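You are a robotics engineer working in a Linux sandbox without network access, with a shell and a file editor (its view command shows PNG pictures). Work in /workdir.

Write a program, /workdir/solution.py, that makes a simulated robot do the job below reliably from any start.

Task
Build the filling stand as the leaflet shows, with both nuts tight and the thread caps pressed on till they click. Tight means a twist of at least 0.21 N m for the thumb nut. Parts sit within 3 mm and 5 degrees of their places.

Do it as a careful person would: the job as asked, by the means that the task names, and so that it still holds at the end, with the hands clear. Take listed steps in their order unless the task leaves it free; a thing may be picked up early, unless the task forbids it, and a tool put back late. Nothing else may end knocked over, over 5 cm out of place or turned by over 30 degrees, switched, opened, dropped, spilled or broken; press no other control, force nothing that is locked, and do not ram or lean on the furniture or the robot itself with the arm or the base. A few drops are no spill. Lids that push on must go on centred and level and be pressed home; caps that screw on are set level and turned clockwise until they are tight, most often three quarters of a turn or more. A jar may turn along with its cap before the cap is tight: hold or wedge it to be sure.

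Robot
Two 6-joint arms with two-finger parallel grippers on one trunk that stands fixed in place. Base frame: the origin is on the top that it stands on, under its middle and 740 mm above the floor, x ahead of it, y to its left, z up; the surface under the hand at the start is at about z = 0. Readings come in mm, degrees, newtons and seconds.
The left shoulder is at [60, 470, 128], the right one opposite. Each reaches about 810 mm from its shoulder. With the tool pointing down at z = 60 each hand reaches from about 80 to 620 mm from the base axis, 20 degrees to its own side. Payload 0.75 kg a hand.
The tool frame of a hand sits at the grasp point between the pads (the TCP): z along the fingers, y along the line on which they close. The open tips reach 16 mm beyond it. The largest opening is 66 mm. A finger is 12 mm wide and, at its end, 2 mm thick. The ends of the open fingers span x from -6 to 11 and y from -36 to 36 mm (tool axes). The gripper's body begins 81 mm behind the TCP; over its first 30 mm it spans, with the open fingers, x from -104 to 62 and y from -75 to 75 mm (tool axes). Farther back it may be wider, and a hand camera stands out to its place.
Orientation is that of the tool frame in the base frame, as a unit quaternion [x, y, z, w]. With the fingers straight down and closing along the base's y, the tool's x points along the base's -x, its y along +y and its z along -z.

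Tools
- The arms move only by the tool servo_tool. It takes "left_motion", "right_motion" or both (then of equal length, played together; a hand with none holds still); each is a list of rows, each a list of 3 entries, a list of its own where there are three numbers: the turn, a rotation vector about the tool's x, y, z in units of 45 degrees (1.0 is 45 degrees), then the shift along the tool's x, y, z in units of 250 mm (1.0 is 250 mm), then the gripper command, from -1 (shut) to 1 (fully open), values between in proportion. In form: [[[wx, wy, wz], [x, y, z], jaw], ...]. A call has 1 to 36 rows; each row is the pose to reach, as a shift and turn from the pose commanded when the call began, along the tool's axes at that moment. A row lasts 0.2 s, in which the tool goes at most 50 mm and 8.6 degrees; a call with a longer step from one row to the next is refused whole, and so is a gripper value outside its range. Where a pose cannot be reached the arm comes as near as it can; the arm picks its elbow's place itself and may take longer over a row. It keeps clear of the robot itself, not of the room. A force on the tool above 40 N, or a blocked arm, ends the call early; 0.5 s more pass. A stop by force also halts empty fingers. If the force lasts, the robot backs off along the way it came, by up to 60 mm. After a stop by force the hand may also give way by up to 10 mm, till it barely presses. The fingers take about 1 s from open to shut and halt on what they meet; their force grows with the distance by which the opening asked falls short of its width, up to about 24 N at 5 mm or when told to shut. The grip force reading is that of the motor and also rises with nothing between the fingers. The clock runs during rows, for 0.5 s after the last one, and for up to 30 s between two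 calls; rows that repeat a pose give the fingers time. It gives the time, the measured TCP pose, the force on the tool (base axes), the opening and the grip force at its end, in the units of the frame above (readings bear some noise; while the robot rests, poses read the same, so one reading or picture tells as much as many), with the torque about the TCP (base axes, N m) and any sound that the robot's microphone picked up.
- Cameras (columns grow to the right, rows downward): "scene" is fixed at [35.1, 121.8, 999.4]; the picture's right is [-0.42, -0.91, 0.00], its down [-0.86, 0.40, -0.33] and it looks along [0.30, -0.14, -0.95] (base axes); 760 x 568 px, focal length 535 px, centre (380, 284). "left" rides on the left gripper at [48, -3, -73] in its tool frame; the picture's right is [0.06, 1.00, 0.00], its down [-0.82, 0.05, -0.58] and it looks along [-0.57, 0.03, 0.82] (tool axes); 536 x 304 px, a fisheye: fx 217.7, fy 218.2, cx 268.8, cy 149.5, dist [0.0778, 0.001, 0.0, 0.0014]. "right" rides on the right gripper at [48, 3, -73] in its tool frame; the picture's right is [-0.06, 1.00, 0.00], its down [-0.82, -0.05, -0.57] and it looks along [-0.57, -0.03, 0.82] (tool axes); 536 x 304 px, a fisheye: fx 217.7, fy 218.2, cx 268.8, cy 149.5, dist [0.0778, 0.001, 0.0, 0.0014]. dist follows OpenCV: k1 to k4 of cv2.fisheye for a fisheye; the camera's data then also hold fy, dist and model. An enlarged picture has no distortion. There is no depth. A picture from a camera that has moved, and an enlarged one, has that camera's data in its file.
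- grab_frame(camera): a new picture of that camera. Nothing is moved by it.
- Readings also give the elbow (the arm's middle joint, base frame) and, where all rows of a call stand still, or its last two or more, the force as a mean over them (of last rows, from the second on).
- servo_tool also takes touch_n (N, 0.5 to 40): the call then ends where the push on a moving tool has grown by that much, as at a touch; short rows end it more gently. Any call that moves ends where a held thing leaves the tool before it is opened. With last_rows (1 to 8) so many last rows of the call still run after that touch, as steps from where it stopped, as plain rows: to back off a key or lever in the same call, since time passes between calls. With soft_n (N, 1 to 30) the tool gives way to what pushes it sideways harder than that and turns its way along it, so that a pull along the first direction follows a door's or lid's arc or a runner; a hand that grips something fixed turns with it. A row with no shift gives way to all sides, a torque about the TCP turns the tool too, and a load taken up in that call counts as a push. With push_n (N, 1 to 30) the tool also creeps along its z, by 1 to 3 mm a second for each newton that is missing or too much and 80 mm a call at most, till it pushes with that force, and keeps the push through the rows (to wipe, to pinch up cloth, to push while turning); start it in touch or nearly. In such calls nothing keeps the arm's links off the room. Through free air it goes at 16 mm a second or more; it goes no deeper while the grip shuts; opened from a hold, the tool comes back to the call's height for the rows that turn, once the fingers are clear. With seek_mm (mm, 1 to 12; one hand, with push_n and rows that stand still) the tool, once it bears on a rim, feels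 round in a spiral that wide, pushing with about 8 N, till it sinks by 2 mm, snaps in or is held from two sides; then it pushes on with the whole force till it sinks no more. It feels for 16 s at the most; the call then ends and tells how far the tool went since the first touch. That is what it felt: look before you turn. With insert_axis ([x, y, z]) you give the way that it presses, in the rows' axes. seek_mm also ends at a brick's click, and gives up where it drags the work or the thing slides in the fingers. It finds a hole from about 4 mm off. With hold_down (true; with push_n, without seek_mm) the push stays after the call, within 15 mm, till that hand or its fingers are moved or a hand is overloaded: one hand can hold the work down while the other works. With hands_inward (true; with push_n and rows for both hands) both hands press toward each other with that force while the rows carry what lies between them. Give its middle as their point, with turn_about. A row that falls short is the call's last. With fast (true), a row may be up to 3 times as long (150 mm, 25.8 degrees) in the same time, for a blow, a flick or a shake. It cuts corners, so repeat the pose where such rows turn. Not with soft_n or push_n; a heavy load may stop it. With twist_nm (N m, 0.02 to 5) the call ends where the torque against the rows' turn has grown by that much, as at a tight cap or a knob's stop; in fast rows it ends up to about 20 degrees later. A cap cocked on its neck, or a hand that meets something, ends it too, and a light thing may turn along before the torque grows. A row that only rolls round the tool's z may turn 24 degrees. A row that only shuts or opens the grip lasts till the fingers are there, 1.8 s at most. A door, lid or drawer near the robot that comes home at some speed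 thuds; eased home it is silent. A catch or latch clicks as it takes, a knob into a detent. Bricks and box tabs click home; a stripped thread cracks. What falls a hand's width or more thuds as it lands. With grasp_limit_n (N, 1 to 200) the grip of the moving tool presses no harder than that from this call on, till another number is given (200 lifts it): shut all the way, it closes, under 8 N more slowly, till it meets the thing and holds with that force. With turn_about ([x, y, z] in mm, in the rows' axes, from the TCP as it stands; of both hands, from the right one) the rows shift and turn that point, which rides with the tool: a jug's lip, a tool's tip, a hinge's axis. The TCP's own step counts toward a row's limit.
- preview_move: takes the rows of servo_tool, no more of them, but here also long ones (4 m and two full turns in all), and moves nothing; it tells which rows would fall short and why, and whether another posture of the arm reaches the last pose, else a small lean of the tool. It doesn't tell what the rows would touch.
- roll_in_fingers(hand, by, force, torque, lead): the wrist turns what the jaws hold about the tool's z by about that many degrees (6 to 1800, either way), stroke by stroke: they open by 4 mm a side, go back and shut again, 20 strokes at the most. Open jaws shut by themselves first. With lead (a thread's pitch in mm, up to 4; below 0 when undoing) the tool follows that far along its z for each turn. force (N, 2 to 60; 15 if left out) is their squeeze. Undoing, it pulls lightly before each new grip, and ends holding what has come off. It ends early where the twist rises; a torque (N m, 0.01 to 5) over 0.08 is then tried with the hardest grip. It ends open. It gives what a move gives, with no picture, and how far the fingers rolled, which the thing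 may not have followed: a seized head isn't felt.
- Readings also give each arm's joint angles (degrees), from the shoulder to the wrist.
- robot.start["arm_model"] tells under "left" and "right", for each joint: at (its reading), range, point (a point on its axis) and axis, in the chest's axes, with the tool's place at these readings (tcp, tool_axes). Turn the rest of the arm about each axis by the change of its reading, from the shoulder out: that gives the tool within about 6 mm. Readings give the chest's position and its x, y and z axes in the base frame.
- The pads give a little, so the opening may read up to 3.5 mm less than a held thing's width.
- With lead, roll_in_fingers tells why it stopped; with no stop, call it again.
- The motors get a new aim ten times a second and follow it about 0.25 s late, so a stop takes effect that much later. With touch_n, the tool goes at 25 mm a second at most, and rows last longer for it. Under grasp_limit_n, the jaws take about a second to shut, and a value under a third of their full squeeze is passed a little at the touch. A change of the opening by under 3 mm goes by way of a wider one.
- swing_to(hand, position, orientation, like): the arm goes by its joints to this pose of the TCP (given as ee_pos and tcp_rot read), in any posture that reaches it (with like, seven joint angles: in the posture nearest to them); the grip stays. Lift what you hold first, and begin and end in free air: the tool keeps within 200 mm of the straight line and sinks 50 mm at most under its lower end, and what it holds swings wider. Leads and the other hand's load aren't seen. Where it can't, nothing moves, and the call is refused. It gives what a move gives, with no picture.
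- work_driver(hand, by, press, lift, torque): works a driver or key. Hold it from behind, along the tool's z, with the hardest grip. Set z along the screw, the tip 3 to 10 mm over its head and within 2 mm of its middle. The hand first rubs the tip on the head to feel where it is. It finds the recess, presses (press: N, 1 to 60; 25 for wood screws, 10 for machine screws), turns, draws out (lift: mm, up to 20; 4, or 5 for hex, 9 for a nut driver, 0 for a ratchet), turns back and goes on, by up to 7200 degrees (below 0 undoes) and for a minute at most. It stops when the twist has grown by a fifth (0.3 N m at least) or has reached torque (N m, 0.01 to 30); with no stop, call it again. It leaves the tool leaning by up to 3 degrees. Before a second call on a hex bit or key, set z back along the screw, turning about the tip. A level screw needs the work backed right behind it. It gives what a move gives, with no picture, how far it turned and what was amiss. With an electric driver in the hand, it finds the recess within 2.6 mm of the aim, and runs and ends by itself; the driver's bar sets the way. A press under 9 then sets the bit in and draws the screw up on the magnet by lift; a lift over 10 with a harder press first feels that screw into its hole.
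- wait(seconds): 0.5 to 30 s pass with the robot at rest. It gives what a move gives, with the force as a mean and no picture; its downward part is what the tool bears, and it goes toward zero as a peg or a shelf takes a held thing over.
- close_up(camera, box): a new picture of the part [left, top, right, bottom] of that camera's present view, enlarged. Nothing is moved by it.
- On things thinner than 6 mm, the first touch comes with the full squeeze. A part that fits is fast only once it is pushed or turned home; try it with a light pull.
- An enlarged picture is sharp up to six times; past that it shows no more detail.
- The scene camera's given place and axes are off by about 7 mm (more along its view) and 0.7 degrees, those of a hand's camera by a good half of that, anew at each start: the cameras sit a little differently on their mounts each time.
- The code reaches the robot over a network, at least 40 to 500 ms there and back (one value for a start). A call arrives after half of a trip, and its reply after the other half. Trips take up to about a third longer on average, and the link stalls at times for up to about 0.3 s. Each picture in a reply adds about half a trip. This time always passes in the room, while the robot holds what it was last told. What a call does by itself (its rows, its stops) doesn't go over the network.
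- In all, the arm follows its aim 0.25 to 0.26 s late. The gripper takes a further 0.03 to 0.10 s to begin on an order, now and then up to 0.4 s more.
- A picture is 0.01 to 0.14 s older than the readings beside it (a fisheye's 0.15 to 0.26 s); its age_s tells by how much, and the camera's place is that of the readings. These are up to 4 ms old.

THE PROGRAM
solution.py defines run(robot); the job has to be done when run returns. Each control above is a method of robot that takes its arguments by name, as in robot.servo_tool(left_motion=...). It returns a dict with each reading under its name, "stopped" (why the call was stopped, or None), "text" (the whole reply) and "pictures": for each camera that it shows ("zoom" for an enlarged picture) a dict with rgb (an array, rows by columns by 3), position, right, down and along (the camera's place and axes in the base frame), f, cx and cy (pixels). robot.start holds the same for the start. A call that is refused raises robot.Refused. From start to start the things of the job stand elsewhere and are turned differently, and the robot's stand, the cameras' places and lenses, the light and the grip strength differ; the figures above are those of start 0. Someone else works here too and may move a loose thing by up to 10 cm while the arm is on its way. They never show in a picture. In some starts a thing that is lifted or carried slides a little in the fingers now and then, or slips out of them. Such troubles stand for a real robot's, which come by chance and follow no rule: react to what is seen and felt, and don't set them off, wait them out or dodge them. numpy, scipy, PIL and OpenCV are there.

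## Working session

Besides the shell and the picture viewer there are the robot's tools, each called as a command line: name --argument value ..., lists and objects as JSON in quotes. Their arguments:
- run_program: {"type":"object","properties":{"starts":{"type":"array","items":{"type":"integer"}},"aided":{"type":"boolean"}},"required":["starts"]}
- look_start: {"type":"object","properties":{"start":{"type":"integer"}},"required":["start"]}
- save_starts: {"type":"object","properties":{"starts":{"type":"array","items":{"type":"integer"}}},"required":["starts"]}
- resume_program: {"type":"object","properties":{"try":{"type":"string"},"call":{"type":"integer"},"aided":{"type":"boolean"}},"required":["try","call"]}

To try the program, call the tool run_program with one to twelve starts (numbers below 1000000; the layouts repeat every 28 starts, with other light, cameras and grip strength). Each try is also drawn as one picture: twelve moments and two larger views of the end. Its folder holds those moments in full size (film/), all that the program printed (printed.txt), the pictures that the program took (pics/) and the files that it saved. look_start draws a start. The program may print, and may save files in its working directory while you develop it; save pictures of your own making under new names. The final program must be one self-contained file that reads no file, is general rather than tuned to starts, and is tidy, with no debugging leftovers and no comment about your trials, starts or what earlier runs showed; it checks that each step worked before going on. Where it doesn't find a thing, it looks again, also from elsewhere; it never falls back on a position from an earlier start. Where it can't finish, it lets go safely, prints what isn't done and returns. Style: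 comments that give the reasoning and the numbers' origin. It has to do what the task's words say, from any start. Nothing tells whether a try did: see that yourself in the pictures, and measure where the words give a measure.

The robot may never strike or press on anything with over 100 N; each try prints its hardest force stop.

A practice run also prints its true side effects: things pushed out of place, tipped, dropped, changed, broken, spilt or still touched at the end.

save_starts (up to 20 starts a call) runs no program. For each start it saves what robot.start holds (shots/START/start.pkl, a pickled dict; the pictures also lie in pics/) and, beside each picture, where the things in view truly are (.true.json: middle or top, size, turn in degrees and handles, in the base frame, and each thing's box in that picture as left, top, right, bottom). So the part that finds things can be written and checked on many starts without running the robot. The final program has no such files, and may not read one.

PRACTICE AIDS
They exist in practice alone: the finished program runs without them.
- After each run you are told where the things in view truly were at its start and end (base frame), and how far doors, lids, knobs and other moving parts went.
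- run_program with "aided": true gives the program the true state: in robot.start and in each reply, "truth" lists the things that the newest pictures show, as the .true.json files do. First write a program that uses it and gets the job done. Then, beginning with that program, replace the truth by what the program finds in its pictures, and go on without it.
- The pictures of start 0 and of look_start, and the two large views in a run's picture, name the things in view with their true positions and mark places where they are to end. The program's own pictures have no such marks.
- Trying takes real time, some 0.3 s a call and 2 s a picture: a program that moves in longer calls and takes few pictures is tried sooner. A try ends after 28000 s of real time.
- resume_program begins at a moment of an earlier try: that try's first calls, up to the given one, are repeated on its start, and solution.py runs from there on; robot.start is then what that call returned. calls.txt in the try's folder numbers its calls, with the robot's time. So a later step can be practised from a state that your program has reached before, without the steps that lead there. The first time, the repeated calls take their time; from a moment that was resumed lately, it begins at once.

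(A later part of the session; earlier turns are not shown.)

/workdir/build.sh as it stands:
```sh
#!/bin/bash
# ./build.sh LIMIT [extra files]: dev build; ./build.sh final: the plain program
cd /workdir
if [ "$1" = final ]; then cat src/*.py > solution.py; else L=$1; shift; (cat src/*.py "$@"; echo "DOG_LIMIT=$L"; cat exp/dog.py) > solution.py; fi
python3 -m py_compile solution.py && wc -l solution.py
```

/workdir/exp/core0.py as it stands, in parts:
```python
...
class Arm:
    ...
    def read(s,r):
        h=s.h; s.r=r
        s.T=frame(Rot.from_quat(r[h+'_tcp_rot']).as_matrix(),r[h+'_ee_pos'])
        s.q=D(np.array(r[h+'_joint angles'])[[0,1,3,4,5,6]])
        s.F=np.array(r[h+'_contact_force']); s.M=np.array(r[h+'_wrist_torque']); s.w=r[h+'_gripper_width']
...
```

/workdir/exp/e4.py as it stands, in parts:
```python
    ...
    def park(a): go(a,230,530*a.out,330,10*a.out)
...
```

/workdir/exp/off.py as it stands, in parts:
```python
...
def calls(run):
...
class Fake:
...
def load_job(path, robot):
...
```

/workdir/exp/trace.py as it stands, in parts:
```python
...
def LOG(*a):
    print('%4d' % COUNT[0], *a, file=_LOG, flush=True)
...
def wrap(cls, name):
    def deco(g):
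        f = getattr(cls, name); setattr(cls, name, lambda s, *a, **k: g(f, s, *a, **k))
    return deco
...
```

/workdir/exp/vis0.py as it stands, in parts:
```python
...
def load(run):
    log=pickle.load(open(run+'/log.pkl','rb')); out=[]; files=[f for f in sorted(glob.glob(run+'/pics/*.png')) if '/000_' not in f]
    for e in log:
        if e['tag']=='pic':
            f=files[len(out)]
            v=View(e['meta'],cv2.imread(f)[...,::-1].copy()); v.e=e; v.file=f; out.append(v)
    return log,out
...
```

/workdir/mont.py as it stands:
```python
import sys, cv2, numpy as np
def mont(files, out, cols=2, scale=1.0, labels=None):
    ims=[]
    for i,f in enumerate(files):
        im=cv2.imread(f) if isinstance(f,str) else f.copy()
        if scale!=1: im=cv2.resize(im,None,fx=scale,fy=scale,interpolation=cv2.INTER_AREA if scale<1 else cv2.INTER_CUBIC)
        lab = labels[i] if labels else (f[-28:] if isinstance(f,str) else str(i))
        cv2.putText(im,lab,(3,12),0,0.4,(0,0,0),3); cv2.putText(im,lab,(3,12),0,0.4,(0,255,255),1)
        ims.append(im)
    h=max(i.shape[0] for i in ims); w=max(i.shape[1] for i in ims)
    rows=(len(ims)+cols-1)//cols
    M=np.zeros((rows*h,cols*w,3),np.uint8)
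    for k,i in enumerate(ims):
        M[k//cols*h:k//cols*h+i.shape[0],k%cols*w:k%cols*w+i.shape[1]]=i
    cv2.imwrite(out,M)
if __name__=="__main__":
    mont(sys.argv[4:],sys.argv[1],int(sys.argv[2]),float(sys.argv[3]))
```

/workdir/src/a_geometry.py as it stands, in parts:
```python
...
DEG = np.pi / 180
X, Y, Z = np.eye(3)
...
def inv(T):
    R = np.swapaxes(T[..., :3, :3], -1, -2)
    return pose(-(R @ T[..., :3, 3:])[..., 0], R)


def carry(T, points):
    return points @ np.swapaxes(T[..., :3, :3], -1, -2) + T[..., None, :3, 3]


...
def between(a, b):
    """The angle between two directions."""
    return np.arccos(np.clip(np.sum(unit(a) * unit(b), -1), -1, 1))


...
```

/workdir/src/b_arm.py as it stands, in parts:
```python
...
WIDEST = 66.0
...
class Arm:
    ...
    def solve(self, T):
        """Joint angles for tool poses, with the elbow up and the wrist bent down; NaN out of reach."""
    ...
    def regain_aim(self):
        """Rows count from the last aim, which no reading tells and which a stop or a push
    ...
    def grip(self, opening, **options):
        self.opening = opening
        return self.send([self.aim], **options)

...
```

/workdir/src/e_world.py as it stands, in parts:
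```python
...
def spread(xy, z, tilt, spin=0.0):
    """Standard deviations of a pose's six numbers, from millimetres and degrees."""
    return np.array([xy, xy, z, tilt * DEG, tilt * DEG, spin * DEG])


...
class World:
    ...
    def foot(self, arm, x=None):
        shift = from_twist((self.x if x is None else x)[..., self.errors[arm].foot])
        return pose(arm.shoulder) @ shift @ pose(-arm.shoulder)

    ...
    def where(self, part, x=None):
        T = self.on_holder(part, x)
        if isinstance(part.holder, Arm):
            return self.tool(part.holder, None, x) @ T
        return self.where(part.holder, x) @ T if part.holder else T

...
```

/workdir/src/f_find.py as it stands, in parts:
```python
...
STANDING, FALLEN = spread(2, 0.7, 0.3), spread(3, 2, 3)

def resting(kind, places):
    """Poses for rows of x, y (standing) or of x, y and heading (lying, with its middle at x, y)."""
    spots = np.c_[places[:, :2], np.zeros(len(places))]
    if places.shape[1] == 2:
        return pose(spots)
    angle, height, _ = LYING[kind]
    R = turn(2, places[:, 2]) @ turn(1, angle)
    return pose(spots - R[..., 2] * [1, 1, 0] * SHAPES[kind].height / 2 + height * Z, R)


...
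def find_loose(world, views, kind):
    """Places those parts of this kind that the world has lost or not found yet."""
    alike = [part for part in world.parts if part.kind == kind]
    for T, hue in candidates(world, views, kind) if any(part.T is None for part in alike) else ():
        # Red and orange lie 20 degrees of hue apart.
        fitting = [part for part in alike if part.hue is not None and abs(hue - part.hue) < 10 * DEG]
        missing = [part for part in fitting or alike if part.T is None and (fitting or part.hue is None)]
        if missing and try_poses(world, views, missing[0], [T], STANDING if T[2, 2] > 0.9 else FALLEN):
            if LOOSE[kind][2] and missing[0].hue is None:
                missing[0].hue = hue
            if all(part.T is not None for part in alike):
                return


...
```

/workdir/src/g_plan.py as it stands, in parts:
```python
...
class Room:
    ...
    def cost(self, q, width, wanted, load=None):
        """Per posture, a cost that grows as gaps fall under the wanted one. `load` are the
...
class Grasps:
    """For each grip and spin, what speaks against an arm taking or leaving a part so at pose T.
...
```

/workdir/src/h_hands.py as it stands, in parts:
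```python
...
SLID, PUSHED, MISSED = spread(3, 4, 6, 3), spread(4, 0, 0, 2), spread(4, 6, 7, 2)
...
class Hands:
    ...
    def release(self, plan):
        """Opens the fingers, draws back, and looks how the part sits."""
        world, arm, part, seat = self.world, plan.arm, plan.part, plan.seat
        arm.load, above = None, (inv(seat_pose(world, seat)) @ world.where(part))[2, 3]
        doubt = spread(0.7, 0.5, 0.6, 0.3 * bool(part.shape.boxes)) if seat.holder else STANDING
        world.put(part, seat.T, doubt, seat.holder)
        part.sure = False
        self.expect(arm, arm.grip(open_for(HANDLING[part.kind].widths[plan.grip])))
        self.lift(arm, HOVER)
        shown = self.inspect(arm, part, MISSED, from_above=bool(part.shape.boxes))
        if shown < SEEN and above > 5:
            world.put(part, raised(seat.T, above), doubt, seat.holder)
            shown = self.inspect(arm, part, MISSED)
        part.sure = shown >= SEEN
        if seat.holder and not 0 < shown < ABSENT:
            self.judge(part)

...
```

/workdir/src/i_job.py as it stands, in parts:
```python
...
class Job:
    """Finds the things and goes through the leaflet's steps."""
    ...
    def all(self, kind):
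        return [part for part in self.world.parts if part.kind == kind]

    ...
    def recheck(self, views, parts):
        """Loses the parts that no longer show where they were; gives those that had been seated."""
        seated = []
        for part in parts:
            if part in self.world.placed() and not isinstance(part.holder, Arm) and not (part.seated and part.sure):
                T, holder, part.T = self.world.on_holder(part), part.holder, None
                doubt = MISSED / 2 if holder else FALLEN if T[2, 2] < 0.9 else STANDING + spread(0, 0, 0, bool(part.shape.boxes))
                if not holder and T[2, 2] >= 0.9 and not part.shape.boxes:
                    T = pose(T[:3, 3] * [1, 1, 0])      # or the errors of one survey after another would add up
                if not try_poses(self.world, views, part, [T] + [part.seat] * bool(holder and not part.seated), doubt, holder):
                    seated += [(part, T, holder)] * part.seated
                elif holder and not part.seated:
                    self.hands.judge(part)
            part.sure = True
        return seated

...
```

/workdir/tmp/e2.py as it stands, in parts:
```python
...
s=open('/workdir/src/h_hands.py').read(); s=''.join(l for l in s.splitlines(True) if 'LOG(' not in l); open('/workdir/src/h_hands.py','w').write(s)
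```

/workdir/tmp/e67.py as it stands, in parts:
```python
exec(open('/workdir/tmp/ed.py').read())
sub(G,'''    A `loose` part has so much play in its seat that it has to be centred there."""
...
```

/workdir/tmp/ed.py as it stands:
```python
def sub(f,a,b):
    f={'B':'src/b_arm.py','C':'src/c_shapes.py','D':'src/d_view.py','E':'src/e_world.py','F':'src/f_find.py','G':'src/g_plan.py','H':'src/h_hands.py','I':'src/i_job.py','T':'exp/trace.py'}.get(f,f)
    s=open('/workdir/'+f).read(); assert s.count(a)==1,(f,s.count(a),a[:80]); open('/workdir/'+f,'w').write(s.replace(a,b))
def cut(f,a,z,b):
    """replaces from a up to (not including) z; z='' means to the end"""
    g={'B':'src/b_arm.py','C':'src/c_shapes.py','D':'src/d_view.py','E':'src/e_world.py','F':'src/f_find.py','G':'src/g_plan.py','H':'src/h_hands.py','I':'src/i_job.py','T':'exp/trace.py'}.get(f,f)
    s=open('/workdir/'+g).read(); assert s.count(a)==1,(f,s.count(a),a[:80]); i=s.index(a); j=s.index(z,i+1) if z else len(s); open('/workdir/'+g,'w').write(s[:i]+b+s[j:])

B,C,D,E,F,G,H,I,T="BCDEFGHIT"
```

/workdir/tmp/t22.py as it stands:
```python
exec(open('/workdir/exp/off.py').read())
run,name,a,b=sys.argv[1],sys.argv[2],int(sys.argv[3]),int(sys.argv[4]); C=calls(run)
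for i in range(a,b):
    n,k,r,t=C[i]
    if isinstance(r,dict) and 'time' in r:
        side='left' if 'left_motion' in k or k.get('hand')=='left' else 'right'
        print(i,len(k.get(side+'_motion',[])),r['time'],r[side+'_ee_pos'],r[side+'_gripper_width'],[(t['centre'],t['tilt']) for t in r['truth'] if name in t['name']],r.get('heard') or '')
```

```bash
cd /workdir; cat > tmp/e68.py <<'EOF'
exec(open('/workdir/tmp/ed.py').read())
sub(F,'''def resting(kind, places):''','''def doubt_on_table(part, T):
    return (STANDING if T[2, 2] > 0.9 else FALLEN) + spread(0, 0, 0, bool(part.shape.boxes))


def resting(kind, places):''')
sub(F,"[T], STANDING if T[2, 2] > 0.9 else FALLEN):","[T], doubt_on_table(missing[0], T)):")
sub(H,"if seat.holder else STANDING\n","if seat.holder else doubt_on_table(part, seat.T)\n")
sub(I,"doubt = MISSED / 2 if holder else FALLEN if T[2, 2] < 0.9 else STANDING + spread(0, 0, 0, bool(part.shape.boxes))","doubt = MISSED / 2 if holder else doubt_on_table(part, T)")
sub(I,"if not holder and T[2, 2] >= 0.9 and","if not holder and T[2, 2] > 0.9 and")
EOF
python3 tmp/e68.py
cat > exp/drop2.py <<'EOF'


# ---- development only: opens the fingers on the way, to practise the recovery ----
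STEPS = ("tray", "bottle", "spacer", "rail", "funnel")
Job.lids_are_on = lambda s: True
_DROP = {}
@wrap(Hands, 'travel')
def _(f, s, arm, T):
    if not _DROP:
        dice = np.random.default_rng(int(abs(arm.q[0]) * 1e6))
        _DROP.update(tray=int(dice.integers(4, 8)), rail=int(dice.integers(3, 8)), funnel=int(dice.integers(4, 9)), none=0)
        if dice.random() < 0.5: _DROP['bottle'] = int(dice.integers(2, 7))
    k = arm.load and _DROP.pop(arm.load.kind, None)
    if k:
        def send(aims, **o):
            del arm.send
            n = min(k, len(aims) - 3); arm.send(aims[:n]); LOG('DROP', arm.load.kind, s.world.where(arm.load)[:3, 3].round(), n, len(aims))
            arm.opening = min(arm.width + 12, WIDEST); arm.send(aims[n:n + 2]); arm.grip(0); arm.regain_aim()
            return 'dropped'
        for other in s.arms:
            if other is not arm: s.park(other)
        arm.send = send
    try: f(s, arm, T)
    finally: arm.__dict__.pop('send', None)
EOF
export OMP_NUM_THREADS=1; sed -i 's/^def rgb(p): return .*/def rgb(p): return cv2.imread(p["file"])[...,::-1].copy()/' exp/off.py; python3 exp/mock.py runs/014_start2 0041_tray | tail -2; ./build.sh 6000 exp/trace.py exp/drop2.py
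```

```text
The filling stand is built.
564 calls [None, None]
2112 solution.py
```

run_program --starts '[49,47,43,34,36,28,30,31]' --aided true

```text
start 49: the program ran to its end; ended at 774 s after 389 calls; force stops 0; side effects: none; picture: runs/021_start49/film.png
truly, at the start (base frame, mm): stand base middle [296.0, -134.0, 111.0], turned -89.0 degrees; drip tray middle [427.0, -185.0, 11.0], turned 91.0 degrees; uncapped bottle middle [182.0, -382.0, 77.0], turned 98.0 degrees; filling funnel middle [173.0, 246.0, 39.0], turned 108.0 degrees; funnel rail middle [505.0, -169.0, 18.0], turned -90.0 degrees; uncapped bottle middle [462.0, -377.0, 77.0], turned -80.0 degrees; filling funnel middle [493.0, 103.0, 39.0], turned -58.0 degrees; strainer middle [257.0, -378.0, 9.0], turned 178.0 degrees; strainer middle [569.0, -410.0, 9.0], turned 51.0 degrees; uncapped bottle middle [423.0, -464.0, 77.0], turned 155.0 degrees; filling funnel middle [141.0, 96.0, 39.0], turned 96.0 degrees; funnel lid middle [354.0, 179.0, 13.0], turned -62.0 degrees; funnel lid middle [542.0, 225.0, 13.0], turned -87.0 degrees; spacer middle [414.0, 40.0, 25.0], turned -9.0 degrees; strainer middle [379.0, -372.0, 9.0], turned 147.0 degrees; spacer middle [200.0, -459.0, 8.0], turned -80.0 degrees
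truly, at the end (base frame, mm): stand base middle [296.0, -134.0, 111.0], turned -89.0 degrees; drip tray middle [296.0, -135.0, 25.0], turned 91.0 degrees; uncapped bottle middle [294.0, -68.0, 95.0], turned 129.0 degrees; filling funnel middle [173.0, 246.0, 39.0], turned 108.0 degrees; funnel rail middle [505.0, -169.0, 18.0], turned -90.0 degrees; uncapped bottle middle [296.0, -204.0, 95.0], turned -54.0 degrees; filling funnel middle [493.0, 19.0, 20.0], turned -42.0 degrees; strainer middle [257.0, -378.0, 9.0], turned 178.0 degrees; strainer middle [569.0, -410.0, 9.0], turned 51.0 degrees; uncapped bottle middle [294.0, -136.0, 95.0], turned -144.0 degrees; filling funnel middle [141.0, 96.0, 39.0], turned 96.0 degrees; funnel lid middle [354.0, 179.0, 13.0], turned -62.0 degrees; funnel lid middle [542.0, 225.0, 13.0], turned -87.0 degrees; spacer middle [294.0, -6.0, 159.0], turned 9.0 degrees; strainer middle [379.0, -372.0, 9.0], turned 147.0 degrees; spacer middle [200.0, -459.0, 8.0], turned -80.0 degrees
tray: the tray has slipped out of the fingers
bottle: the bottle has slipped out of the fingers
spacer: no hand finds a way to bring a spacer to its place
spacer: no hand finds a way to bring a spacer to its place
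spacer: no hand finds a way to bring a spacer to its place
spacer: no hand finds a way to bring a spacer to its place
spacer: no hand finds a way to bring a spacer to its place
Not done: spacer, rail, funnel
real 1006 s, cpu 56 s, 389 calls, 381 MB

start 47: the program ran to its end; ended at 1066 s after 478 calls; force stops 0; side effects: none; picture: runs/021_start47/film.png
truly, at the start (base frame, mm): stand base middle [321.0, -129.0, 111.0], turned -92.0 degrees; drip tray middle [427.0, -140.0, 11.0], turned -89.0 degrees; uncapped bottle middle [202.0, -457.0, 77.0], turned -165.0 degrees; filling funnel middle [304.0, 199.0, 39.0], turned -61.0 degrees; funnel rail middle [501.0, -109.0, 18.0], turned -91.0 degrees; uncapped bottle middle [348.0, -381.0, 77.0], turned 20.0 degrees; filling funnel middle [467.0, 298.0, 39.0], turned 126.0 degrees; strainer middle [393.0, -469.0, 9.0], turned -28.0 degrees; strainer middle [451.0, -385.0, 9.0], turned -74.0 degrees; uncapped bottle middle [598.0, -413.0, 77.0], turned 23.0 degrees; filling funnel middle [270.0, 107.0, 41.0], turned -88.0 degrees; funnel lid middle [103.0, 18.0, 13.0], turned -14.0 degrees; funnel lid middle [611.0, 169.0, 13.0], turned 115.0 degrees; spacer middle [278.0, -334.0, 25.0], turned -96.0 degrees; strainer middle [202.0, -202.0, 9.0], turned -9.0 degrees; spacer middle [282.0, -405.0, 25.0], turned -125.0 degrees
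truly, at the end (base frame, mm): stand base middle [321.0, -129.0, 111.0], turned -92.0 degrees; drip tray middle [321.0, -129.0, 25.0], turned -92.0 degrees; uncapped bottle middle [318.0, -198.0, 95.0], turned -137.0 degrees; filling funnel middle [304.0, 199.0, 39.0], turned -61.0 degrees; funnel rail middle [295.0, -74.0, 40.0], turned 167.0 degrees; uncapped bottle middle [218.0, -150.0, 31.0], turned 122.0 degrees; filling funnel middle [467.0, 298.0, 39.0], turned 126.0 degrees; strainer middle [393.0, -469.0, 9.0], turned -28.0 degrees; strainer middle [451.0, -385.0, 9.0], turned -74.0 degrees; uncapped bottle middle [240.0, -3.0, 38.0], turned 78.0 degrees; filling funnel middle [270.0, 107.0, 41.0], turned -88.0 degrees; funnel lid middle [103.0, 18.0, 13.0], turned -14.0 degrees; funnel lid middle [611.0, 169.0, 13.0], turned 115.0 degrees; spacer middle [316.0, -258.0, 159.0], turned -68.0 degrees; strainer middle [202.0, -202.0, 9.0], turned -9.0 degrees; spacer middle [325.0, -1.0, 159.0], turned -147.0 degrees
tray: the tray has slipped out of the fingers
rail: the rail has slipped out of the fingers
rail: the rail has slipped out of the fingers
rail: no hand finds a way to bring a rail to its place
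rail: no hand finds a way to bring a rail to its place
rail: no hand finds a way to bring a rail to its place
rail: no hand finds a way to bring a rail to its place
rail: no hand finds a way to bring a rail to its place
Not done: rail, funnel
real 1257 s, cpu 74 s, 478 calls, 372 MB

start 43: the program ran to its end; ended at 1100 s after 469 calls; force stops 0; side effects: none; picture: runs/021_start43/film.png
truly, at the start (base frame, mm): stand base middle [281.0, -103.0, 111.0], turned -96.0 degrees; drip tray middle [404.0, -100.0, 11.0], turned -83.0 degrees; uncapped bottle middle [115.0, -177.0, 77.0], turned -23.0 degrees; filling funnel middle [103.0, 15.0, 39.0], turned 19.0 degrees; funnel rail middle [509.0, -115.0, 18.0], turned -90.0 degrees; uncapped bottle middle [240.0, -303.0, 26.0], turned -2.0 degrees; filling funnel middle [505.0, 74.0, 22.0], turned -18.0 degrees; strainer middle [357.0, -468.0, 9.0], turned -60.0 degrees; strainer middle [342.0, -368.0, 9.0], turned -34.0 degrees; uncapped bottle middle [436.0, -320.0, 77.0], turned 3.0 degrees; filling funnel middle [233.0, 232.0, 39.0], turned 19.0 degrees; funnel lid middle [354.0, 203.0, 13.0], turned -97.0 degrees; funnel lid middle [408.0, 287.0, 13.0], turned -77.0 degrees; spacer middle [423.0, 186.0, 25.0], turned 128.0 degrees; strainer middle [476.0, -454.0, 9.0], turned -106.0 degrees; spacer middle [151.0, -238.0, 25.0], turned -179.0 degrees
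truly, at the end (base frame, mm): stand base middle [281.0, -103.0, 111.0], turned -96.0 degrees; drip tray middle [281.0, -104.0, 25.0], turned 84.0 degrees; uncapped bottle middle [287.0, -36.0, 95.0], turned -44.0 degrees; filling funnel middle [289.0, -34.0, 199.0], turned -77.0 degrees; funnel rail middle [281.0, -103.0, 188.0], turned 84.0 degrees; uncapped bottle middle [272.0, -172.0, 95.0], turned 75.0 degrees; filling funnel middle [280.0, -104.0, 199.0], turned 69.0 degrees; strainer middle [357.0, -468.0, 9.0], turned -60.0 degrees; strainer middle [342.0, -368.0, 9.0], turned -34.0 degrees; uncapped bottle middle [280.0, -103.0, 95.0], turned 43.0 degrees; filling funnel middle [274.0, -170.0, 199.0], turned 29.0 degrees; funnel lid middle [354.0, 203.0, 13.0], turned -97.0 degrees; funnel lid middle [408.0, 287.0, 13.0], turned -77.0 degrees; spacer middle [294.0, 24.0, 159.0], turned 107.0 degrees; strainer middle [476.0, -454.0, 9.0], turned -106.0 degrees; spacer middle [267.0, -231.0, 159.0], turned 159.0 degrees
tray: the tray has slipped out of the fingers
rail: the rail has slipped out of the fingers
funnel: the funnel has slipped out of the fingers
The filling stand is built.
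real 1320 s, cpu 61 s, 469 calls, 454 MB

start 34: the program ran to its end; ended at 2696 s after 1253 calls; force stops 0; side effects: none; picture: runs/021_start34/film.png
truly, at the start (base frame, mm): stand base middle [314.0, -179.0, 111.0], turned -93.0 degrees; drip tray middle [430.0, -172.0, 11.0], turned -93.0 degrees; uncapped bottle middle [218.0, -522.0, 77.0], turned 110.0 degrees; filling funnel middle [257.0, 138.0, 39.0], turned 0.0 degrees; funnel rail middle [509.0, -165.0, 18.0], turned -90.0 degrees; uncapped bottle middle [436.0, -496.0, 77.0], turned 32.0 degrees; filling funnel middle [505.0, 48.0, 22.0], turned 62.0 degrees; strainer middle [456.0, -371.0, 9.0], turned 146.0 degrees; strainer middle [153.0, -272.0, 9.0], turned -3.0 degrees; uncapped bottle middle [187.0, -372.0, 77.0], turned 45.0 degrees; filling funnel middle [260.0, 47.0, 41.0], turned -90.0 degrees; funnel lid middle [599.0, 133.0, 13.0], turned -155.0 degrees; funnel lid middle [387.0, 176.0, 13.0], turned 144.0 degrees; spacer middle [88.0, -142.0, 25.0], turned 39.0 degrees; spacer middle [300.0, -406.0, 25.0], turned -51.0 degrees; funnel lid middle [113.0, 44.0, 13.0], turned -78.0 degrees
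truly, at the end (base frame, mm): stand base middle [314.0, -179.0, 111.0], turned -93.0 degrees; drip tray middle [313.0, -179.0, 25.0], turned -93.0 degrees; uncapped bottle middle [308.0, -246.0, 95.0], turned 167.0 degrees; filling funnel middle [257.0, 138.0, 39.0], turned 0.0 degrees; funnel rail middle [315.0, -179.0, 188.0], turned -93.0 degrees; uncapped bottle middle [313.0, -179.0, 95.0], turned 90.0 degrees; filling funnel middle [447.0, 38.0, 53.0], turned 54.0 degrees; strainer middle [456.0, -371.0, 9.0], turned 146.0 degrees; strainer middle [153.0, -272.0, 9.0], turned -3.0 degrees; uncapped bottle middle [317.0, -109.0, 95.0], turned 57.0 degrees; filling funnel middle [260.0, 47.0, 41.0], turned -90.0 degrees; funnel lid middle [599.0, 133.0, 13.0], turned -155.0 degrees; funnel lid middle [387.0, 176.0, 13.0], turned 144.0 degrees; spacer middle [320.0, -50.0, 159.0], turned -10.0 degrees; strainer middle [553.0, -533.0, 9.0], turned 141.0 degrees; spacer middle [307.0, -306.0, 159.0], turned -24.0 degrees
tray: the tray has slipped out of the fingers
rail: the rail has slipped out of the fingers
funnel: the funnel has slipped out of the fingers
Not done: funnel
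real 3208 s, cpu 224 s, 1253 calls, 392 MB

start 36: the program ran to its end; ended at 921 s after 438 calls; force stops 0; side effects: none; picture: runs/021_start36/film.png
truly, at the start (base frame, mm): stand base middle [318.0, -115.0, 111.0], turned -90.0 degrees; drip tray middle [419.0, -99.0, 11.0], turned -90.0 degrees; uncapped bottle middle [217.0, -326.0, 77.0], turned 116.0 degrees; filling funnel middle [243.0, 147.0, 39.0], turned 92.0 degrees; funnel rail middle [500.0, -131.0, 18.0], turned -91.0 degrees; uncapped bottle middle [141.0, -199.0, 77.0], turned -123.0 degrees; filling funnel middle [506.0, 102.0, 19.0], turned 111.0 degrees; strainer middle [590.0, -373.0, 9.0], turned 112.0 degrees; strainer middle [314.0, -516.0, 9.0], turned 163.0 degrees; uncapped bottle middle [407.0, -354.0, 77.0], turned 149.0 degrees; filling funnel middle [93.0, 101.0, 39.0], turned 129.0 degrees; funnel lid middle [123.0, -82.0, 13.0], turned -39.0 degrees; funnel lid middle [507.0, 269.0, 13.0], turned 4.0 degrees; spacer middle [374.0, 232.0, 25.0], turned 140.0 degrees; strainer middle [304.0, -347.0, 9.0], turned -84.0 degrees; spacer middle [513.0, -356.0, 25.0], turned -124.0 degrees
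truly, at the end (base frame, mm): stand base middle [318.0, -115.0, 111.0], turned -90.0 degrees; drip tray middle [318.0, -114.0, 25.0], turned -90.0 degrees; uncapped bottle middle [320.0, -45.0, 95.0], turned 131.0 degrees; filling funnel middle [243.0, 147.0, 39.0], turned 92.0 degrees; funnel rail middle [394.0, -106.0, 4.0], turned -94.0 degrees; uncapped bottle middle [319.0, -115.0, 95.0], turned -138.0 degrees; filling funnel middle [506.0, 102.0, 19.0], turned 111.0 degrees; strainer middle [590.0, -373.0, 9.0], turned 112.0 degrees; strainer middle [314.0, -516.0, 9.0], turned 163.0 degrees; uncapped bottle middle [319.0, -182.0, 95.0], turned 163.0 degrees; filling funnel middle [93.0, 101.0, 39.0], turned 129.0 degrees; funnel lid middle [123.0, -82.0, 13.0], turned -39.0 degrees; funnel lid middle [507.0, 269.0, 13.0], turned 4.0 degrees; spacer middle [318.0, 13.0, 159.0], turned 154.0 degrees; strainer middle [304.0, -347.0, 9.0], turned -84.0 degrees; spacer middle [318.0, -243.0, 159.0], turned -78.0 degrees
tray: the tray has slipped out of the fingers
rail: the rail has slipped out of the fingers
rail: no hand finds a way to bring a rail to its place
rail: no hand finds a way to bring a rail to its place
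rail: no hand finds a way to bring a rail to its place
rail: no hand finds a way to bring a rail to its place
rail: no hand finds a way to bring a rail to its place
Not done: rail, funnel
real 1135 s, cpu 59 s, 438 calls, 373 MB

start 28: the program ran to its end; ended at 911 s after 485 calls; force stops 0; side effects: none; picture: runs/021_start28/film.png
truly, at the start (base frame, mm): stand base middle [298.0, -110.0, 111.0], turned -87.0 degrees; drip tray middle [408.0, -90.0, 11.0], turned -89.0 degrees; uncapped bottle middle [293.0, -457.0, 77.0], turned 155.0 degrees; filling funnel middle [346.0, 107.0, 41.0], turned -92.0 degrees; funnel rail middle [509.0, -115.0, 18.0], turned -90.0 degrees; uncapped bottle middle [565.0, -419.0, 77.0], turned 100.0 degrees; filling funnel middle [569.0, 166.0, 39.0], turned 108.0 degrees; strainer middle [381.0, -408.0, 9.0], turned -13.0 degrees; strainer middle [220.0, -371.0, 9.0], turned 31.0 degrees; uncapped bottle middle [341.0, -316.0, 77.0], turned -21.0 degrees; filling funnel middle [258.0, 109.0, 41.0], turned -92.0 degrees; funnel lid middle [360.0, 232.0, 13.0], turned -72.0 degrees; funnel lid middle [477.0, 231.0, 13.0], turned 98.0 degrees; spacer middle [148.0, 143.0, 25.0], turned 77.0 degrees; strainer middle [138.0, -105.0, 9.0], turned 10.0 degrees; spacer middle [469.0, -297.0, 25.0], turned 140.0 degrees
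truly, at the end (base frame, mm): stand base middle [298.0, -110.0, 111.0], turned -87.0 degrees; drip tray middle [298.0, -110.0, 25.0], turned -87.0 degrees; uncapped bottle middle [302.0, -178.0, 95.0], turned -157.0 degrees; filling funnel middle [294.0, -42.0, 199.0], turned 12.0 degrees; funnel rail middle [298.0, -110.0, 188.0], turned 93.0 degrees; uncapped bottle middle [297.0, -111.0, 95.0], turned 149.0 degrees; filling funnel middle [298.0, -110.0, 199.0], turned 48.0 degrees; strainer middle [381.0, -408.0, 9.0], turned -13.0 degrees; strainer middle [220.0, -371.0, 9.0], turned 31.0 degrees; uncapped bottle middle [294.0, -42.0, 95.0], turned -4.0 degrees; filling funnel middle [302.0, -177.0, 199.0], turned -57.0 degrees; funnel lid middle [360.0, 232.0, 13.0], turned -72.0 degrees; funnel lid middle [477.0, 231.0, 13.0], turned 98.0 degrees; spacer middle [291.0, 18.0, 159.0], turned 102.0 degrees; strainer middle [138.0, -105.0, 9.0], turned 10.0 degrees; spacer middle [305.0, -238.0, 159.0], turned 119.0 degrees
tray: the tray has slipped out of the fingers
rail: the rail has slipped out of the fingers
funnel: the funnel has slipped out of the fingers
The filling stand is built.
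real 1131 s, cpu 47 s, 485 calls, 384 MB

start 30: the program ran to its end; ended at 1065 s after 473 calls; force stops 0; side effects: none; picture: runs/021_start30/film.png
truly, at the start (base frame, mm): stand base middle [324.0, -102.0, 111.0], turned -88.0 degrees; drip tray middle [428.0, -115.0, 11.0], turned -90.0 degrees; uncapped bottle middle [62.0, -130.0, 77.0], turned -70.0 degrees; filling funnel middle [485.0, 151.0, 39.0], turned -103.0 degrees; funnel rail middle [499.0, -107.0, 18.0], turned -91.0 degrees; uncapped bottle middle [123.0, -266.0, 77.0], turned 26.0 degrees; filling funnel middle [216.0, -74.0, 39.0], turned 95.0 degrees; strainer middle [322.0, -423.0, 9.0], turned 54.0 degrees; strainer middle [260.0, -331.0, 9.0], turned -141.0 degrees; uncapped bottle middle [418.0, -364.0, 77.0], turned -74.0 degrees; filling funnel middle [208.0, 15.0, 39.0], turned 85.0 degrees; funnel lid middle [374.0, 204.0, 13.0], turned 91.0 degrees; funnel lid middle [102.0, 102.0, 13.0], turned -129.0 degrees; spacer middle [198.0, -273.0, 25.0], turned 60.0 degrees; strainer middle [408.0, -464.0, 9.0], turned -52.0 degrees; spacer middle [201.0, -205.0, 25.0], turned -60.0 degrees
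truly, at the end (base frame, mm): stand base middle [325.0, -102.0, 111.0], turned -88.0 degrees; drip tray middle [325.0, -102.0, 25.0], turned -88.0 degrees; uncapped bottle middle [329.0, -170.0, 95.0], turned -71.0 degrees; filling funnel middle [322.0, -33.0, 199.0], turned -60.0 degrees; funnel rail middle [325.0, -101.0, 188.0], turned 92.0 degrees; uncapped bottle middle [326.0, -102.0, 95.0], turned 13.0 degrees; filling funnel middle [325.0, -101.0, 199.0], turned 22.0 degrees; strainer middle [322.0, -423.0, 9.0], turned 54.0 degrees; strainer middle [260.0, -331.0, 9.0], turned -141.0 degrees; uncapped bottle middle [323.0, -36.0, 95.0], turned -26.0 degrees; filling funnel middle [328.0, -169.0, 199.0], turned 73.0 degrees; funnel lid middle [374.0, 204.0, 13.0], turned 91.0 degrees; funnel lid middle [102.0, 102.0, 13.0], turned -129.0 degrees; spacer middle [330.0, -230.0, 159.0], turned 48.0 degrees; strainer middle [408.0, -464.0, 9.0], turned -52.0 degrees; spacer middle [319.0, 26.0, 159.0], turned 93.0 degrees
tray: the tray has slipped out of the fingers
bottle: the bottle has slipped out of the fingers
rail: the rail has slipped out of the fingers
funnel: the funnel has slipped out of the fingers
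The filling stand is built.
real 1222 s, cpu 50 s, 473 calls, 359 MB

start 31: the program ran to its end; ended at 939 s after 464 calls; force stops 0; side effects: none; picture: runs/021_start31/film.png
truly, at the start (base frame, mm): stand base middle [318.0, -115.0, 111.0], turned -90.0 degrees; drip tray middle [420.0, -138.0, 11.0], turned -91.0 degrees; uncapped bottle middle [357.0, -396.0, 77.0], turned -133.0 degrees; filling funnel middle [114.0, -146.0, 39.0], turned 178.0 degrees; funnel rail middle [502.0, -123.0, 18.0], turned -91.0 degrees; uncapped bottle middle [111.0, -293.0, 77.0], turned -121.0 degrees; filling funnel middle [444.0, 98.0, 41.0], turned -94.0 degrees; strainer middle [462.0, -341.0, 9.0], turned -81.0 degrees; strainer middle [579.0, -451.0, 9.0], turned -154.0 degrees; uncapped bottle middle [336.0, -311.0, 77.0], turned -21.0 degrees; filling funnel middle [138.0, -66.0, 39.0], turned 87.0 degrees; funnel lid middle [324.0, 231.0, 13.0], turned -71.0 degrees; funnel lid middle [605.0, 125.0, 13.0], turned 147.0 degrees; spacer middle [98.0, 46.0, 25.0], turned -141.0 degrees; strainer middle [396.0, -474.0, 9.0], turned -167.0 degrees; spacer middle [185.0, -233.0, 25.0], turned 123.0 degrees
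truly, at the end (base frame, mm): stand base middle [318.0, -115.0, 111.0], turned -90.0 degrees; drip tray middle [319.0, -114.0, 25.0], turned -90.0 degrees; uncapped bottle middle [320.0, -46.0, 95.0], turned -120.0 degrees; filling funnel middle [114.0, -146.0, 39.0], turned 178.0 degrees; funnel rail middle [408.0, -102.0, 4.0], turned -92.0 degrees; uncapped bottle middle [319.0, -114.0, 95.0], turned -131.0 degrees; filling funnel middle [444.0, 98.0, 41.0], turned -94.0 degrees; strainer middle [462.0, -341.0, 9.0], turned -81.0 degrees; strainer middle [579.0, -451.0, 9.0], turned -154.0 degrees; uncapped bottle middle [320.0, -183.0, 95.0], turned -35.0 degrees; filling funnel middle [138.0, -66.0, 39.0], turned 87.0 degrees; funnel lid middle [324.0, 231.0, 13.0], turned -71.0 degrees; funnel lid middle [605.0, 125.0, 13.0], turned 147.0 degrees; spacer middle [318.0, 14.0, 159.0], turned -66.0 degrees; strainer middle [396.0, -474.0, 9.0], turned -167.0 degrees; spacer middle [318.0, -243.0, 159.0], turned 111.0 degrees
tray: the tray has slipped out of the fingers
bottle: the bottle has slipped out of the fingers
rail: the rail has slipped out of the fingers
rail: no hand finds a way to bring a rail to its place
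rail: no hand finds a way to bring a rail to its place
rail: no hand finds a way to bring a rail to its place
rail: no hand finds a way to bring a rail to its place
rail: no hand finds a way to bring a rail to its place
Not done: rail, funnel
real 1203 s, cpu 70 s, 464 calls, 482 MB
```

```bash
cd /workdir; ./build.sh final; for s in 49 36 31 47 34; do echo == $s; grep -E "DROP|SURVEY|TROUBLE|PICK (rail|spacer|funnel)|EXC" runs/021_start$s/trace.txt | cut -c1-220 | head -16; done
```

```text
1919 solution.py
== 49
  40 SURVEY 22 missing [] cpu 12 [ 52. 136.  32.] []
  48 DROP tray [ 409. -182.  120.] 4 11
  51 TROUBLE the tray has slipped out of the fingers
  90 SURVEY 22 missing [] cpu 10 [ 52. 136.  32.] [('tray', [404.0, -180.0, -0.0, 2.0, -1.0, -89.0])]
 122 DROP bottle [ 442. -312.   68.] 3 13
 125 TROUBLE the bottle has slipped out of the fingers
 161 SURVEY 22 missing [] cpu 5 [ 52. 136.  32.] [('bottle', [441.0, -309.0, 0.0, -0.0, -0.0, 0.0])]
 249 PICK spacer [415.  37.  -0.] left cost 1.0 lean 20 to [295. -10. 134.]
 282 TROUBLE no hand finds a way to bring a spacer to its place
 283 TROUBLE no hand finds a way to bring a spacer to its place
 317 SURVEY 22 missing [] cpu 5 [ 52. 136.  32.] [('funnel', [485.0, -19.0, 3.0, -43.0, 57.0, 66.0])]
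 317 TROUBLE no hand finds a way to bring a spacer to its place
 354 SURVEY 22 missing [] cpu 4 [ 52. 136.  32.] []
 354 TROUBLE no hand finds a way to bring a spacer to its place
 388 SURVEY 22 missing [] cpu 4 [ 52. 136.  32.] []
 388 TROUBLE no hand finds a way to bring a spacer to its place
== 36
  41 SURVEY 22 missing [] cpu 11 [ 53. 137.  31.] []
  49 DROP tray [392. -86. 161.] 4 24
  52 TROUBLE the tray has slipped out of the fingers
  91 SURVEY 22 missing [] cpu 10 [ 53. 137.  31.] [('tray', [402.0, -85.0, -0.0, 1.0, -1.0, -85.0])]
 228 PICK spacer [373. 231.  -1.] left cost 1.0 lean 20 to [317.  11. 134.]
 251 PICK spacer [ 511. -358.   -0.] right cost 0.0 lean 0 to [ 317. -245.  133.]
 287 PICK rail [ 498. -133.   13.] right cost 8.3 lean 5 to [ 317. -117.  184.]
 293 DROP rail [ 391. -107.  198.] 6 14
 296 TROUBLE the rail has slipped out of the fingers
 332 SURVEY 22 missing [] cpu 7 [ 53. 137.  31.] [('rail', [533.0, -119.0, 18.0, 49.0, 48.0, 80.0])]
 332 TROUBLE no hand finds a way to bring a rail to its place
 332 TROUBLE no hand finds a way to bring a rail to its place
 366 SURVEY 22 missing [] cpu 9 [ 53. 137.  31.] [('rail', [536.0, -118.0, 12.0, 49.0, 49.0, 80.0])]
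 366 TROUBLE no hand finds a way to bring a rail to its place
 403 SURVEY 22 missing [] cpu 8 [ 53. 137.  31.] [('rail', [532.0, -64.0, 21.0, 49.0, 49.0, 80.0])]
 403 TROUBLE no hand finds a way to bring a rail to its place
== 31
  40 SURVEY 22 missing [] cpu 10 [ 53. 138.  31.] []
  48 DROP tray [ 324. -111.   53.] 6 9
  51 TROUBLE the tray has slipped out of the fingers
  90 SURVEY 22 missing [] cpu 9 [ 53. 138.  31.] [('tray', [356.0, -109.0, 15.0, -2.0, -1.0, 92.0])]
 122 DROP bottle [ 391. -336.  146.] 5 28
 125 TROUBLE the bottle has slipped out of the fingers
 160 SURVEY 22 missing [] cpu 10 [ 53. 138.  31.] [('bottle', [400.0, -424.0, 24.0, 10.0, 93.0, -10.0])]
 259 PICK spacer [95. 49. -0.] left cost 1.0 lean 20 to [316.  17. 134.]
 285 PICK spacer [ 184. -230.   -0.] right cost 0.0 lean 0 to [ 318. -239.  133.]
 312 PICK rail [ 500. -118.   14.] right cost 8.0 lean 5 to [ 317. -112.  183.]
 319 DROP rail [410. -96. 208.] 6 18
 322 TROUBLE the rail has slipped out of the fingers
 358 SURVEY 22 missing [] cpu 10 [ 53. 138.  31.] [('rail', [406.0, -97.0, -0.0, -0.0, 1.0, -92.0])]
 358 TROUBLE no hand finds a way to bring a rail to its place
 358 TROUBLE no hand finds a way to bring a rail to its place
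 395 SURVEY 22 missing [] cpu 8 [ 53. 138.  31.] []
== 47
  41 SURVEY 22 missing [] cpu 11 [ 56. 138.  30.] []
  50 DROP tray [ 328. -127.   49.] 5 8
  53 TROUBLE the tray has slipped out of the fingers
  92 SURVEY 22 missing [] cpu 9 [ 56. 138.  30.] [('tray', [359.0, -127.0, 14.0, -1.0, -1.0, 88.0])]
 198 PICK spacer [ 282. -401.   -1.] right cost 1.1 lean 20 to [325.   2. 134.]
 220 PICK spacer [ 277. -330.   -1.] right cost 0.0 lean 0 to [ 317. -254.  133.]
 246 PICK rail [ 501. -104.   13.] right cost 8.5 lean 15 to [ 321. -126.  183.]
 252 DROP rail [439. -98. 148.] 4 14
 255 TROUBLE the rail has slipped out of the fingers
 291 SURVEY 22 missing [] cpu 8 [ 56. 138.  30.] [('rail', [437.0, -98.0, -0.0, -0.0, 0.0, -93.0])]
 291 PICK rail [437. -98.  -0.] right cost 10.6 lean 10 to [ 321. -126.  183.]
 300 TROUBLE the rail has slipped out of the fingers
 335 SURVEY 21 missing ['rail'] cpu 9 [ 56. 138.  30.] [('cap', [123.0, 122.0, 0.0, 0.0, -0.0, 0.0]), ('nut', [138.0, -176.0, 0.0, 0.0, 0.0, 0.0])]
 372 SURVEY 22 missing [] cpu 8 [ 56. 138.  30.] [('rail', [522.0, -109.0, 36.0, 35.0, 39.0, 77.0])]
 372 TROUBLE no hand finds a way to bring a rail to its place
 372 TROUBLE no hand finds a way to bring a rail to its place
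== 34
  41 SURVEY 21 missing ['funnel'] cpu 12 [ 52. 137.  31.] []
  48 DROP tray [ 344. -172.   53.] 4 8
  51 TROUBLE the tray has slipped out of the fingers
  90 SURVEY 22 missing [] cpu 12 [ 52. 137.  31.] [('tray', [376.0, -180.0, 7.0, 12.0, 12.0, 86.0]), ('funnel', [469.0, 49.0, 1.0, -1.0, 65.0, 0.0])]
 201 PICK spacer [  84. -139.   -0.] right cost 0.3 lean 10 to [318. -49. 134.]
 232 PICK spacer [ 296. -404.   -1.] right cost 0.0 lean 0 to [ 304. -305.  132.]
 254 PICK rail [ 506. -163.   13.] right cost 14.2 lean 0 to [ 311. -177.  183.]
 261 DROP rail [ 473. -149.  133.] 3 21
 264 TROUBLE the rail has slipped out of the fingers
 300 SURVEY 22 missing [] cpu 8 [ 52. 137.  31.] [('rail', [415.0, -147.0, -1.0, 0.0, 0.0, -97.0])]
 300 PICK rail [ 415. -147.   -1.] right cost 11.1 lean 5 to [ 311. -177.  183.]
 331 PICK rail [ 310. -178.  188.] right cost 5.6 lean 20 to [ 311. -177.  183.]
 359 PICK funnel [468.  49.   3.] left cost 9.7 lean 80 to [102. 295.   5.]
 366 DROP funnel [409.  48. 136.] 7 28
 369 TROUBLE the funnel has slipped out of the fingers
 405 SURVEY 21 missing ['funnel'] cpu 8 [ 52. 137.  31.] []
```

```bash
cd /workdir; rm -f tmp/v.png; python3 - <<'EOF'
import cv2,glob,numpy as np
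T=[]
for s in (49,36,31,47,34):
    f=sorted(glob.glob(f'runs/021_start{s}/pics/*_scene.png'),key=lambda p:int(p.split('/')[-1].split('_')[0]))
    for g in ([f[-1]] if s!=47 else [f[3],f[-1]]):
        im=cv2.imread(g); im=cv2.resize(im,(640,480)); cv2.putText(im,str(s),(5,25),0,.9,(0,255,255),2); T.append(im)
cv2.imwrite('tmp/v.png',np.vstack([np.hstack(T[i:i+3]) for i in (0,3)]))
EOF
```

```text
(no output)
```

View /workdir/tmp/v.png

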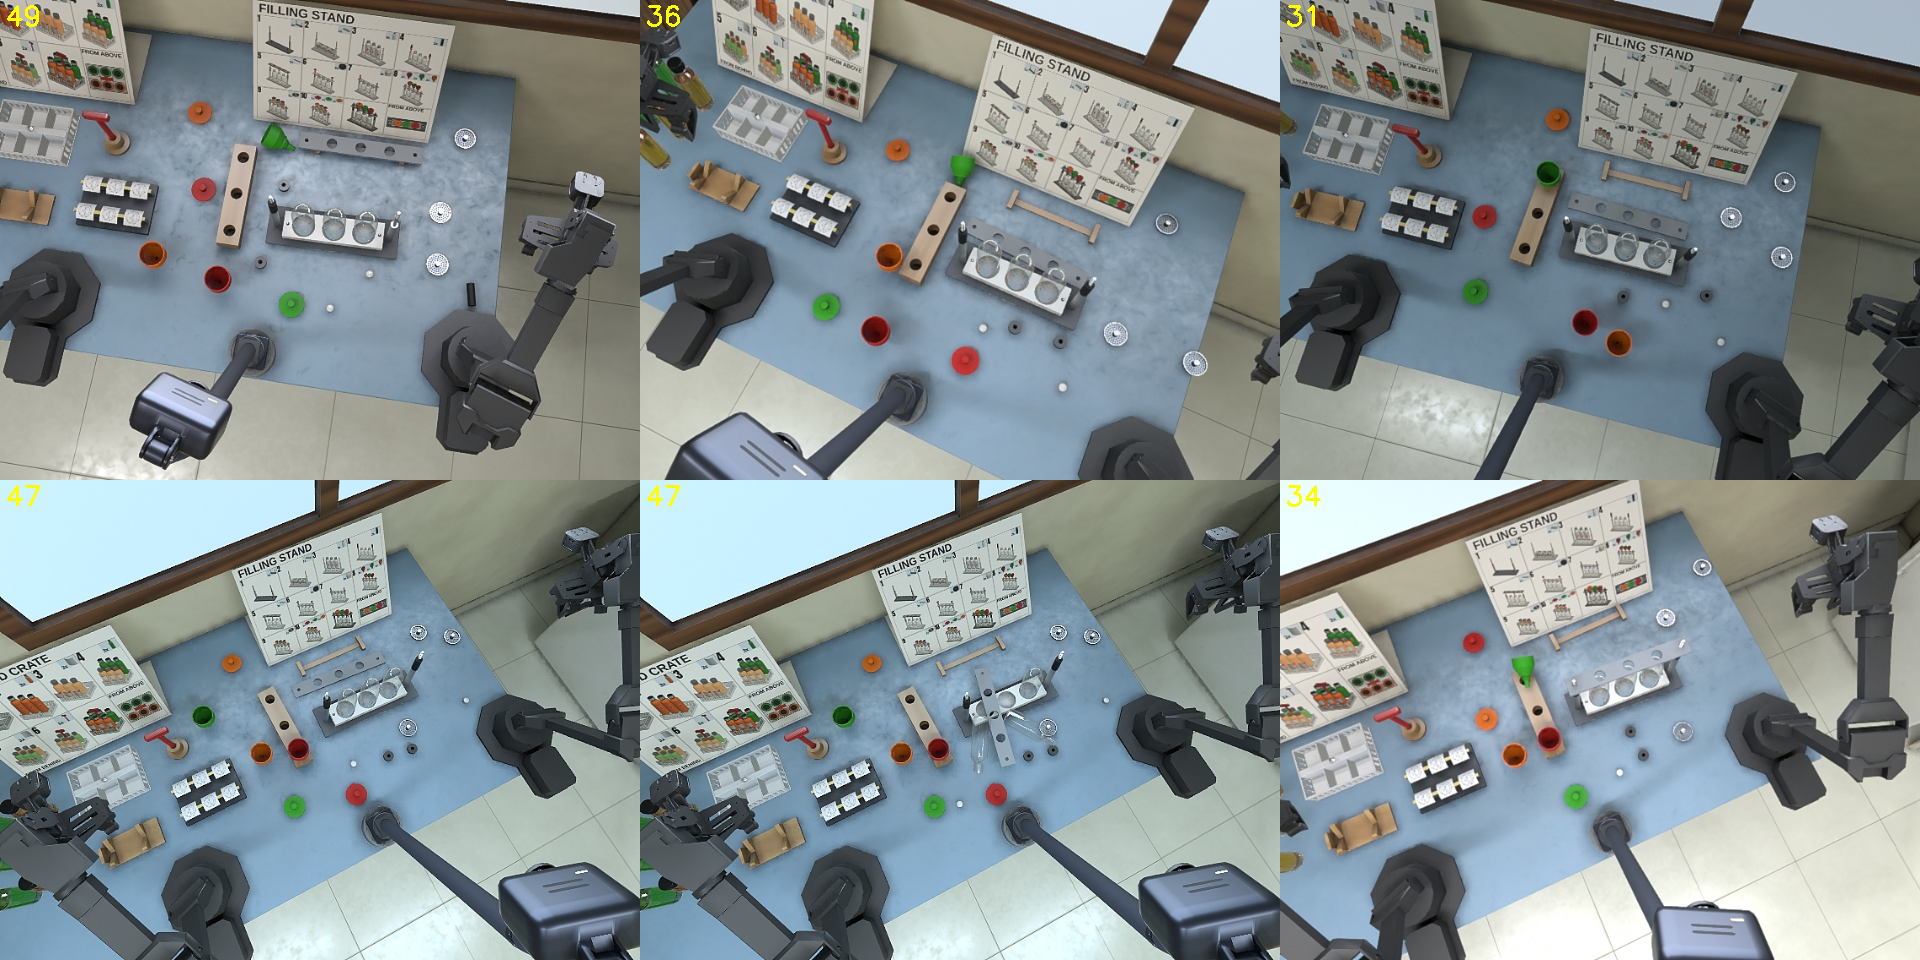

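```bash
cd /workdir; export OMP_NUM_THREADS=1; cat > tmp/t61.py <<'EOF'
exec(open('/workdir/exp/off.py').read())
run='runs/021_start49'; C=calls(run); last=None
for i,(n,k,r,t) in enumerate(C):
    if isinstance(r,dict) and r.get('truth'):
        f=[(x['centre'],x['tilt']) for x in r['truth'] if x['name']=='filling funnel' and x['centre'][0]>400]
        if f and f!=last: print(i,n,list(k)[:1],f,r.get('left_ee_pos'),r.get('right_ee_pos'),r.get('heard')); last=f
J=load_job(run+'/states/'+sorted(os.listdir(run+'/states'))[-1],Fake(C[0][2])); W=J.world
p=[p for p in J.all('spacer') if not p.seated][0]; T=W.where(p); print(T.round(2),carry(T,25*Z[None]),W.x[W.errors[W.arms[0]].foot])
a=W.arms[0]; g=Grasps(W,a,p,T,None,False); h=g.handling
for gi in range(len(h.grips)):
  for si in range(len(h.spins)):
    tool=T@h.spins[si]@h.grips[gi]
    if between(-tool[:3,2],Z)<42*DEG and abs(tool[2,1])<.14:
        q=g.q[gi,si]; print(gi,si,tool[:3,2],tool[:3,0].round(1),(a.solve(inv(W.foot(a))@tool)/DEG).round(),g.room.cost(q,32,10.) if np.isfinite(q).all() else None)
EOF
python3 tmp/t61.py; sed -n '/ 291 PICK/,/ 300 TROUBLE/p' runs/021_start47/trace.txt | cut -c1-200; python3 tmp/t22.py runs/021_start47 rail 292 300 2>&1 | tail -12
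```

```text
0 start [] [([493.0, 103.0, 39.0], 0)] [290.0, -1.3, 225.5] [311.4, -279.6, 308.0] None
251 servo_tool ['left_motion'] [([493.0, 19.0, 20.0], 67)] [411.6, 41.6, 90.3] [228.5, -524.6, 330.3] None
[[  -0.      0.17   -0.99  225.38]
 [  -0.     -0.99   -0.17 -459.34]
 [  -1.     -0.      0.      4.4 ]
 [   0.      0.      0.      1.  ]] [[ 200.73 -463.53    4.4 ]] [ 0.02 -1.79 -0.52  0.    0.01  0.  ]
8 0 [ 0.63  0.11 -0.77] [0.8 0.1 0.6] [-121.  -60.  183.   30.   86.   40.] None
8 24 [-0.63 -0.11 -0.77] [-0.8 -0.1  0.6] [  7.  12. 133.  -2.  75.  -2.] [1008.92    0.68    0.68]
9 0 [ 0.49  0.08 -0.87] [0.9 0.1 0.5] [-32. -69. 179.  26.  49. 124.] None
9 24 [-0.49 -0.08 -0.87] [-0.9 -0.1  0.5] [  6.   4. 138.  -2.  68.  -2.] [1008.3     0.69    0.69]
10 0 [ 0.34  0.06 -0.94] [0.9 0.2 0.3] [ -7. -54. 174.   8.  41. 158.] None
10 24 [-0.34 -0.06 -0.94] [-0.9 -0.2  0.3] [  6.  -4. 144.  -2.  60.  -3.] [1007.76    0.74    0.74]
11 0 [ 0.17  0.03 -0.98] [1.  0.2 0.2] [ -0. -41. 168.   2.  43. 169.] [1017.48 1013.94 1012.85]
11 24 [-0.17 -0.03 -0.98] [-1.  -0.2  0.2] [  5. -13. 150.  -1.  52.  -4.] [1007.27    0.85    0.85]
12 0 [-0. -0. -1.] [ 1.   0.2 -0. ] [  3. -30. 162.  -0.  48. 173.] None
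12 24 [-0. -0. -1.] [-1.  -0.2  0. ] [  4. -22. 157.  -0.  45.  -5.] [1007.03    1.17    1.11]
 291 PICK rail [437. -98.  -0.] right cost 10.6 lean 10 to [ 321. -126.  183.]
 294    fit rail loose hand r95 moved [ 0.5  0.3 -0.2  0.  -0.  -0. ] stand70 
 296    settle [-1.3  0.2  0.5] -> [ 0.1 -0.1  0.6] 1
 297    grip 39.5
 299    !! stopped in row 36 (right hand): the held thing left the tool; the commanded pose is now the measured one None w 0.1
 300 TROUBLE the rail has slipped out of the fingers
292 34 600.4 [229.2, 521.3, 326.2] 66.0 [([438.0, -102.0, 4.0], 0)] 
293 24 606.0 [439.3, -98.4, 62.9] 54.1 [([438.0, -102.0, 4.0], 0)] 
295 8 608.8 [440.3, -100.2, 19.3] 54.1 [([438.0, -102.0, 4.0], 0)] 
296 2 609.9 [441.6, -100.4, 19.5] 54.1 [([438.0, -102.0, 4.0], 0)] 
297 1 611.7 [441.6, -100.5, 19.9] 39.5 [([437.0, -102.0, 4.0], 0)] 
298 8 614.0 [440.5, -101.2, 73.7] 39.5 [([437.0, -103.0, 58.0], 0)] 
299 36 622.3 [342.3, -136.9, 298.6] 0.1 [([296.0, -73.0, 40.0], 178)] 
```

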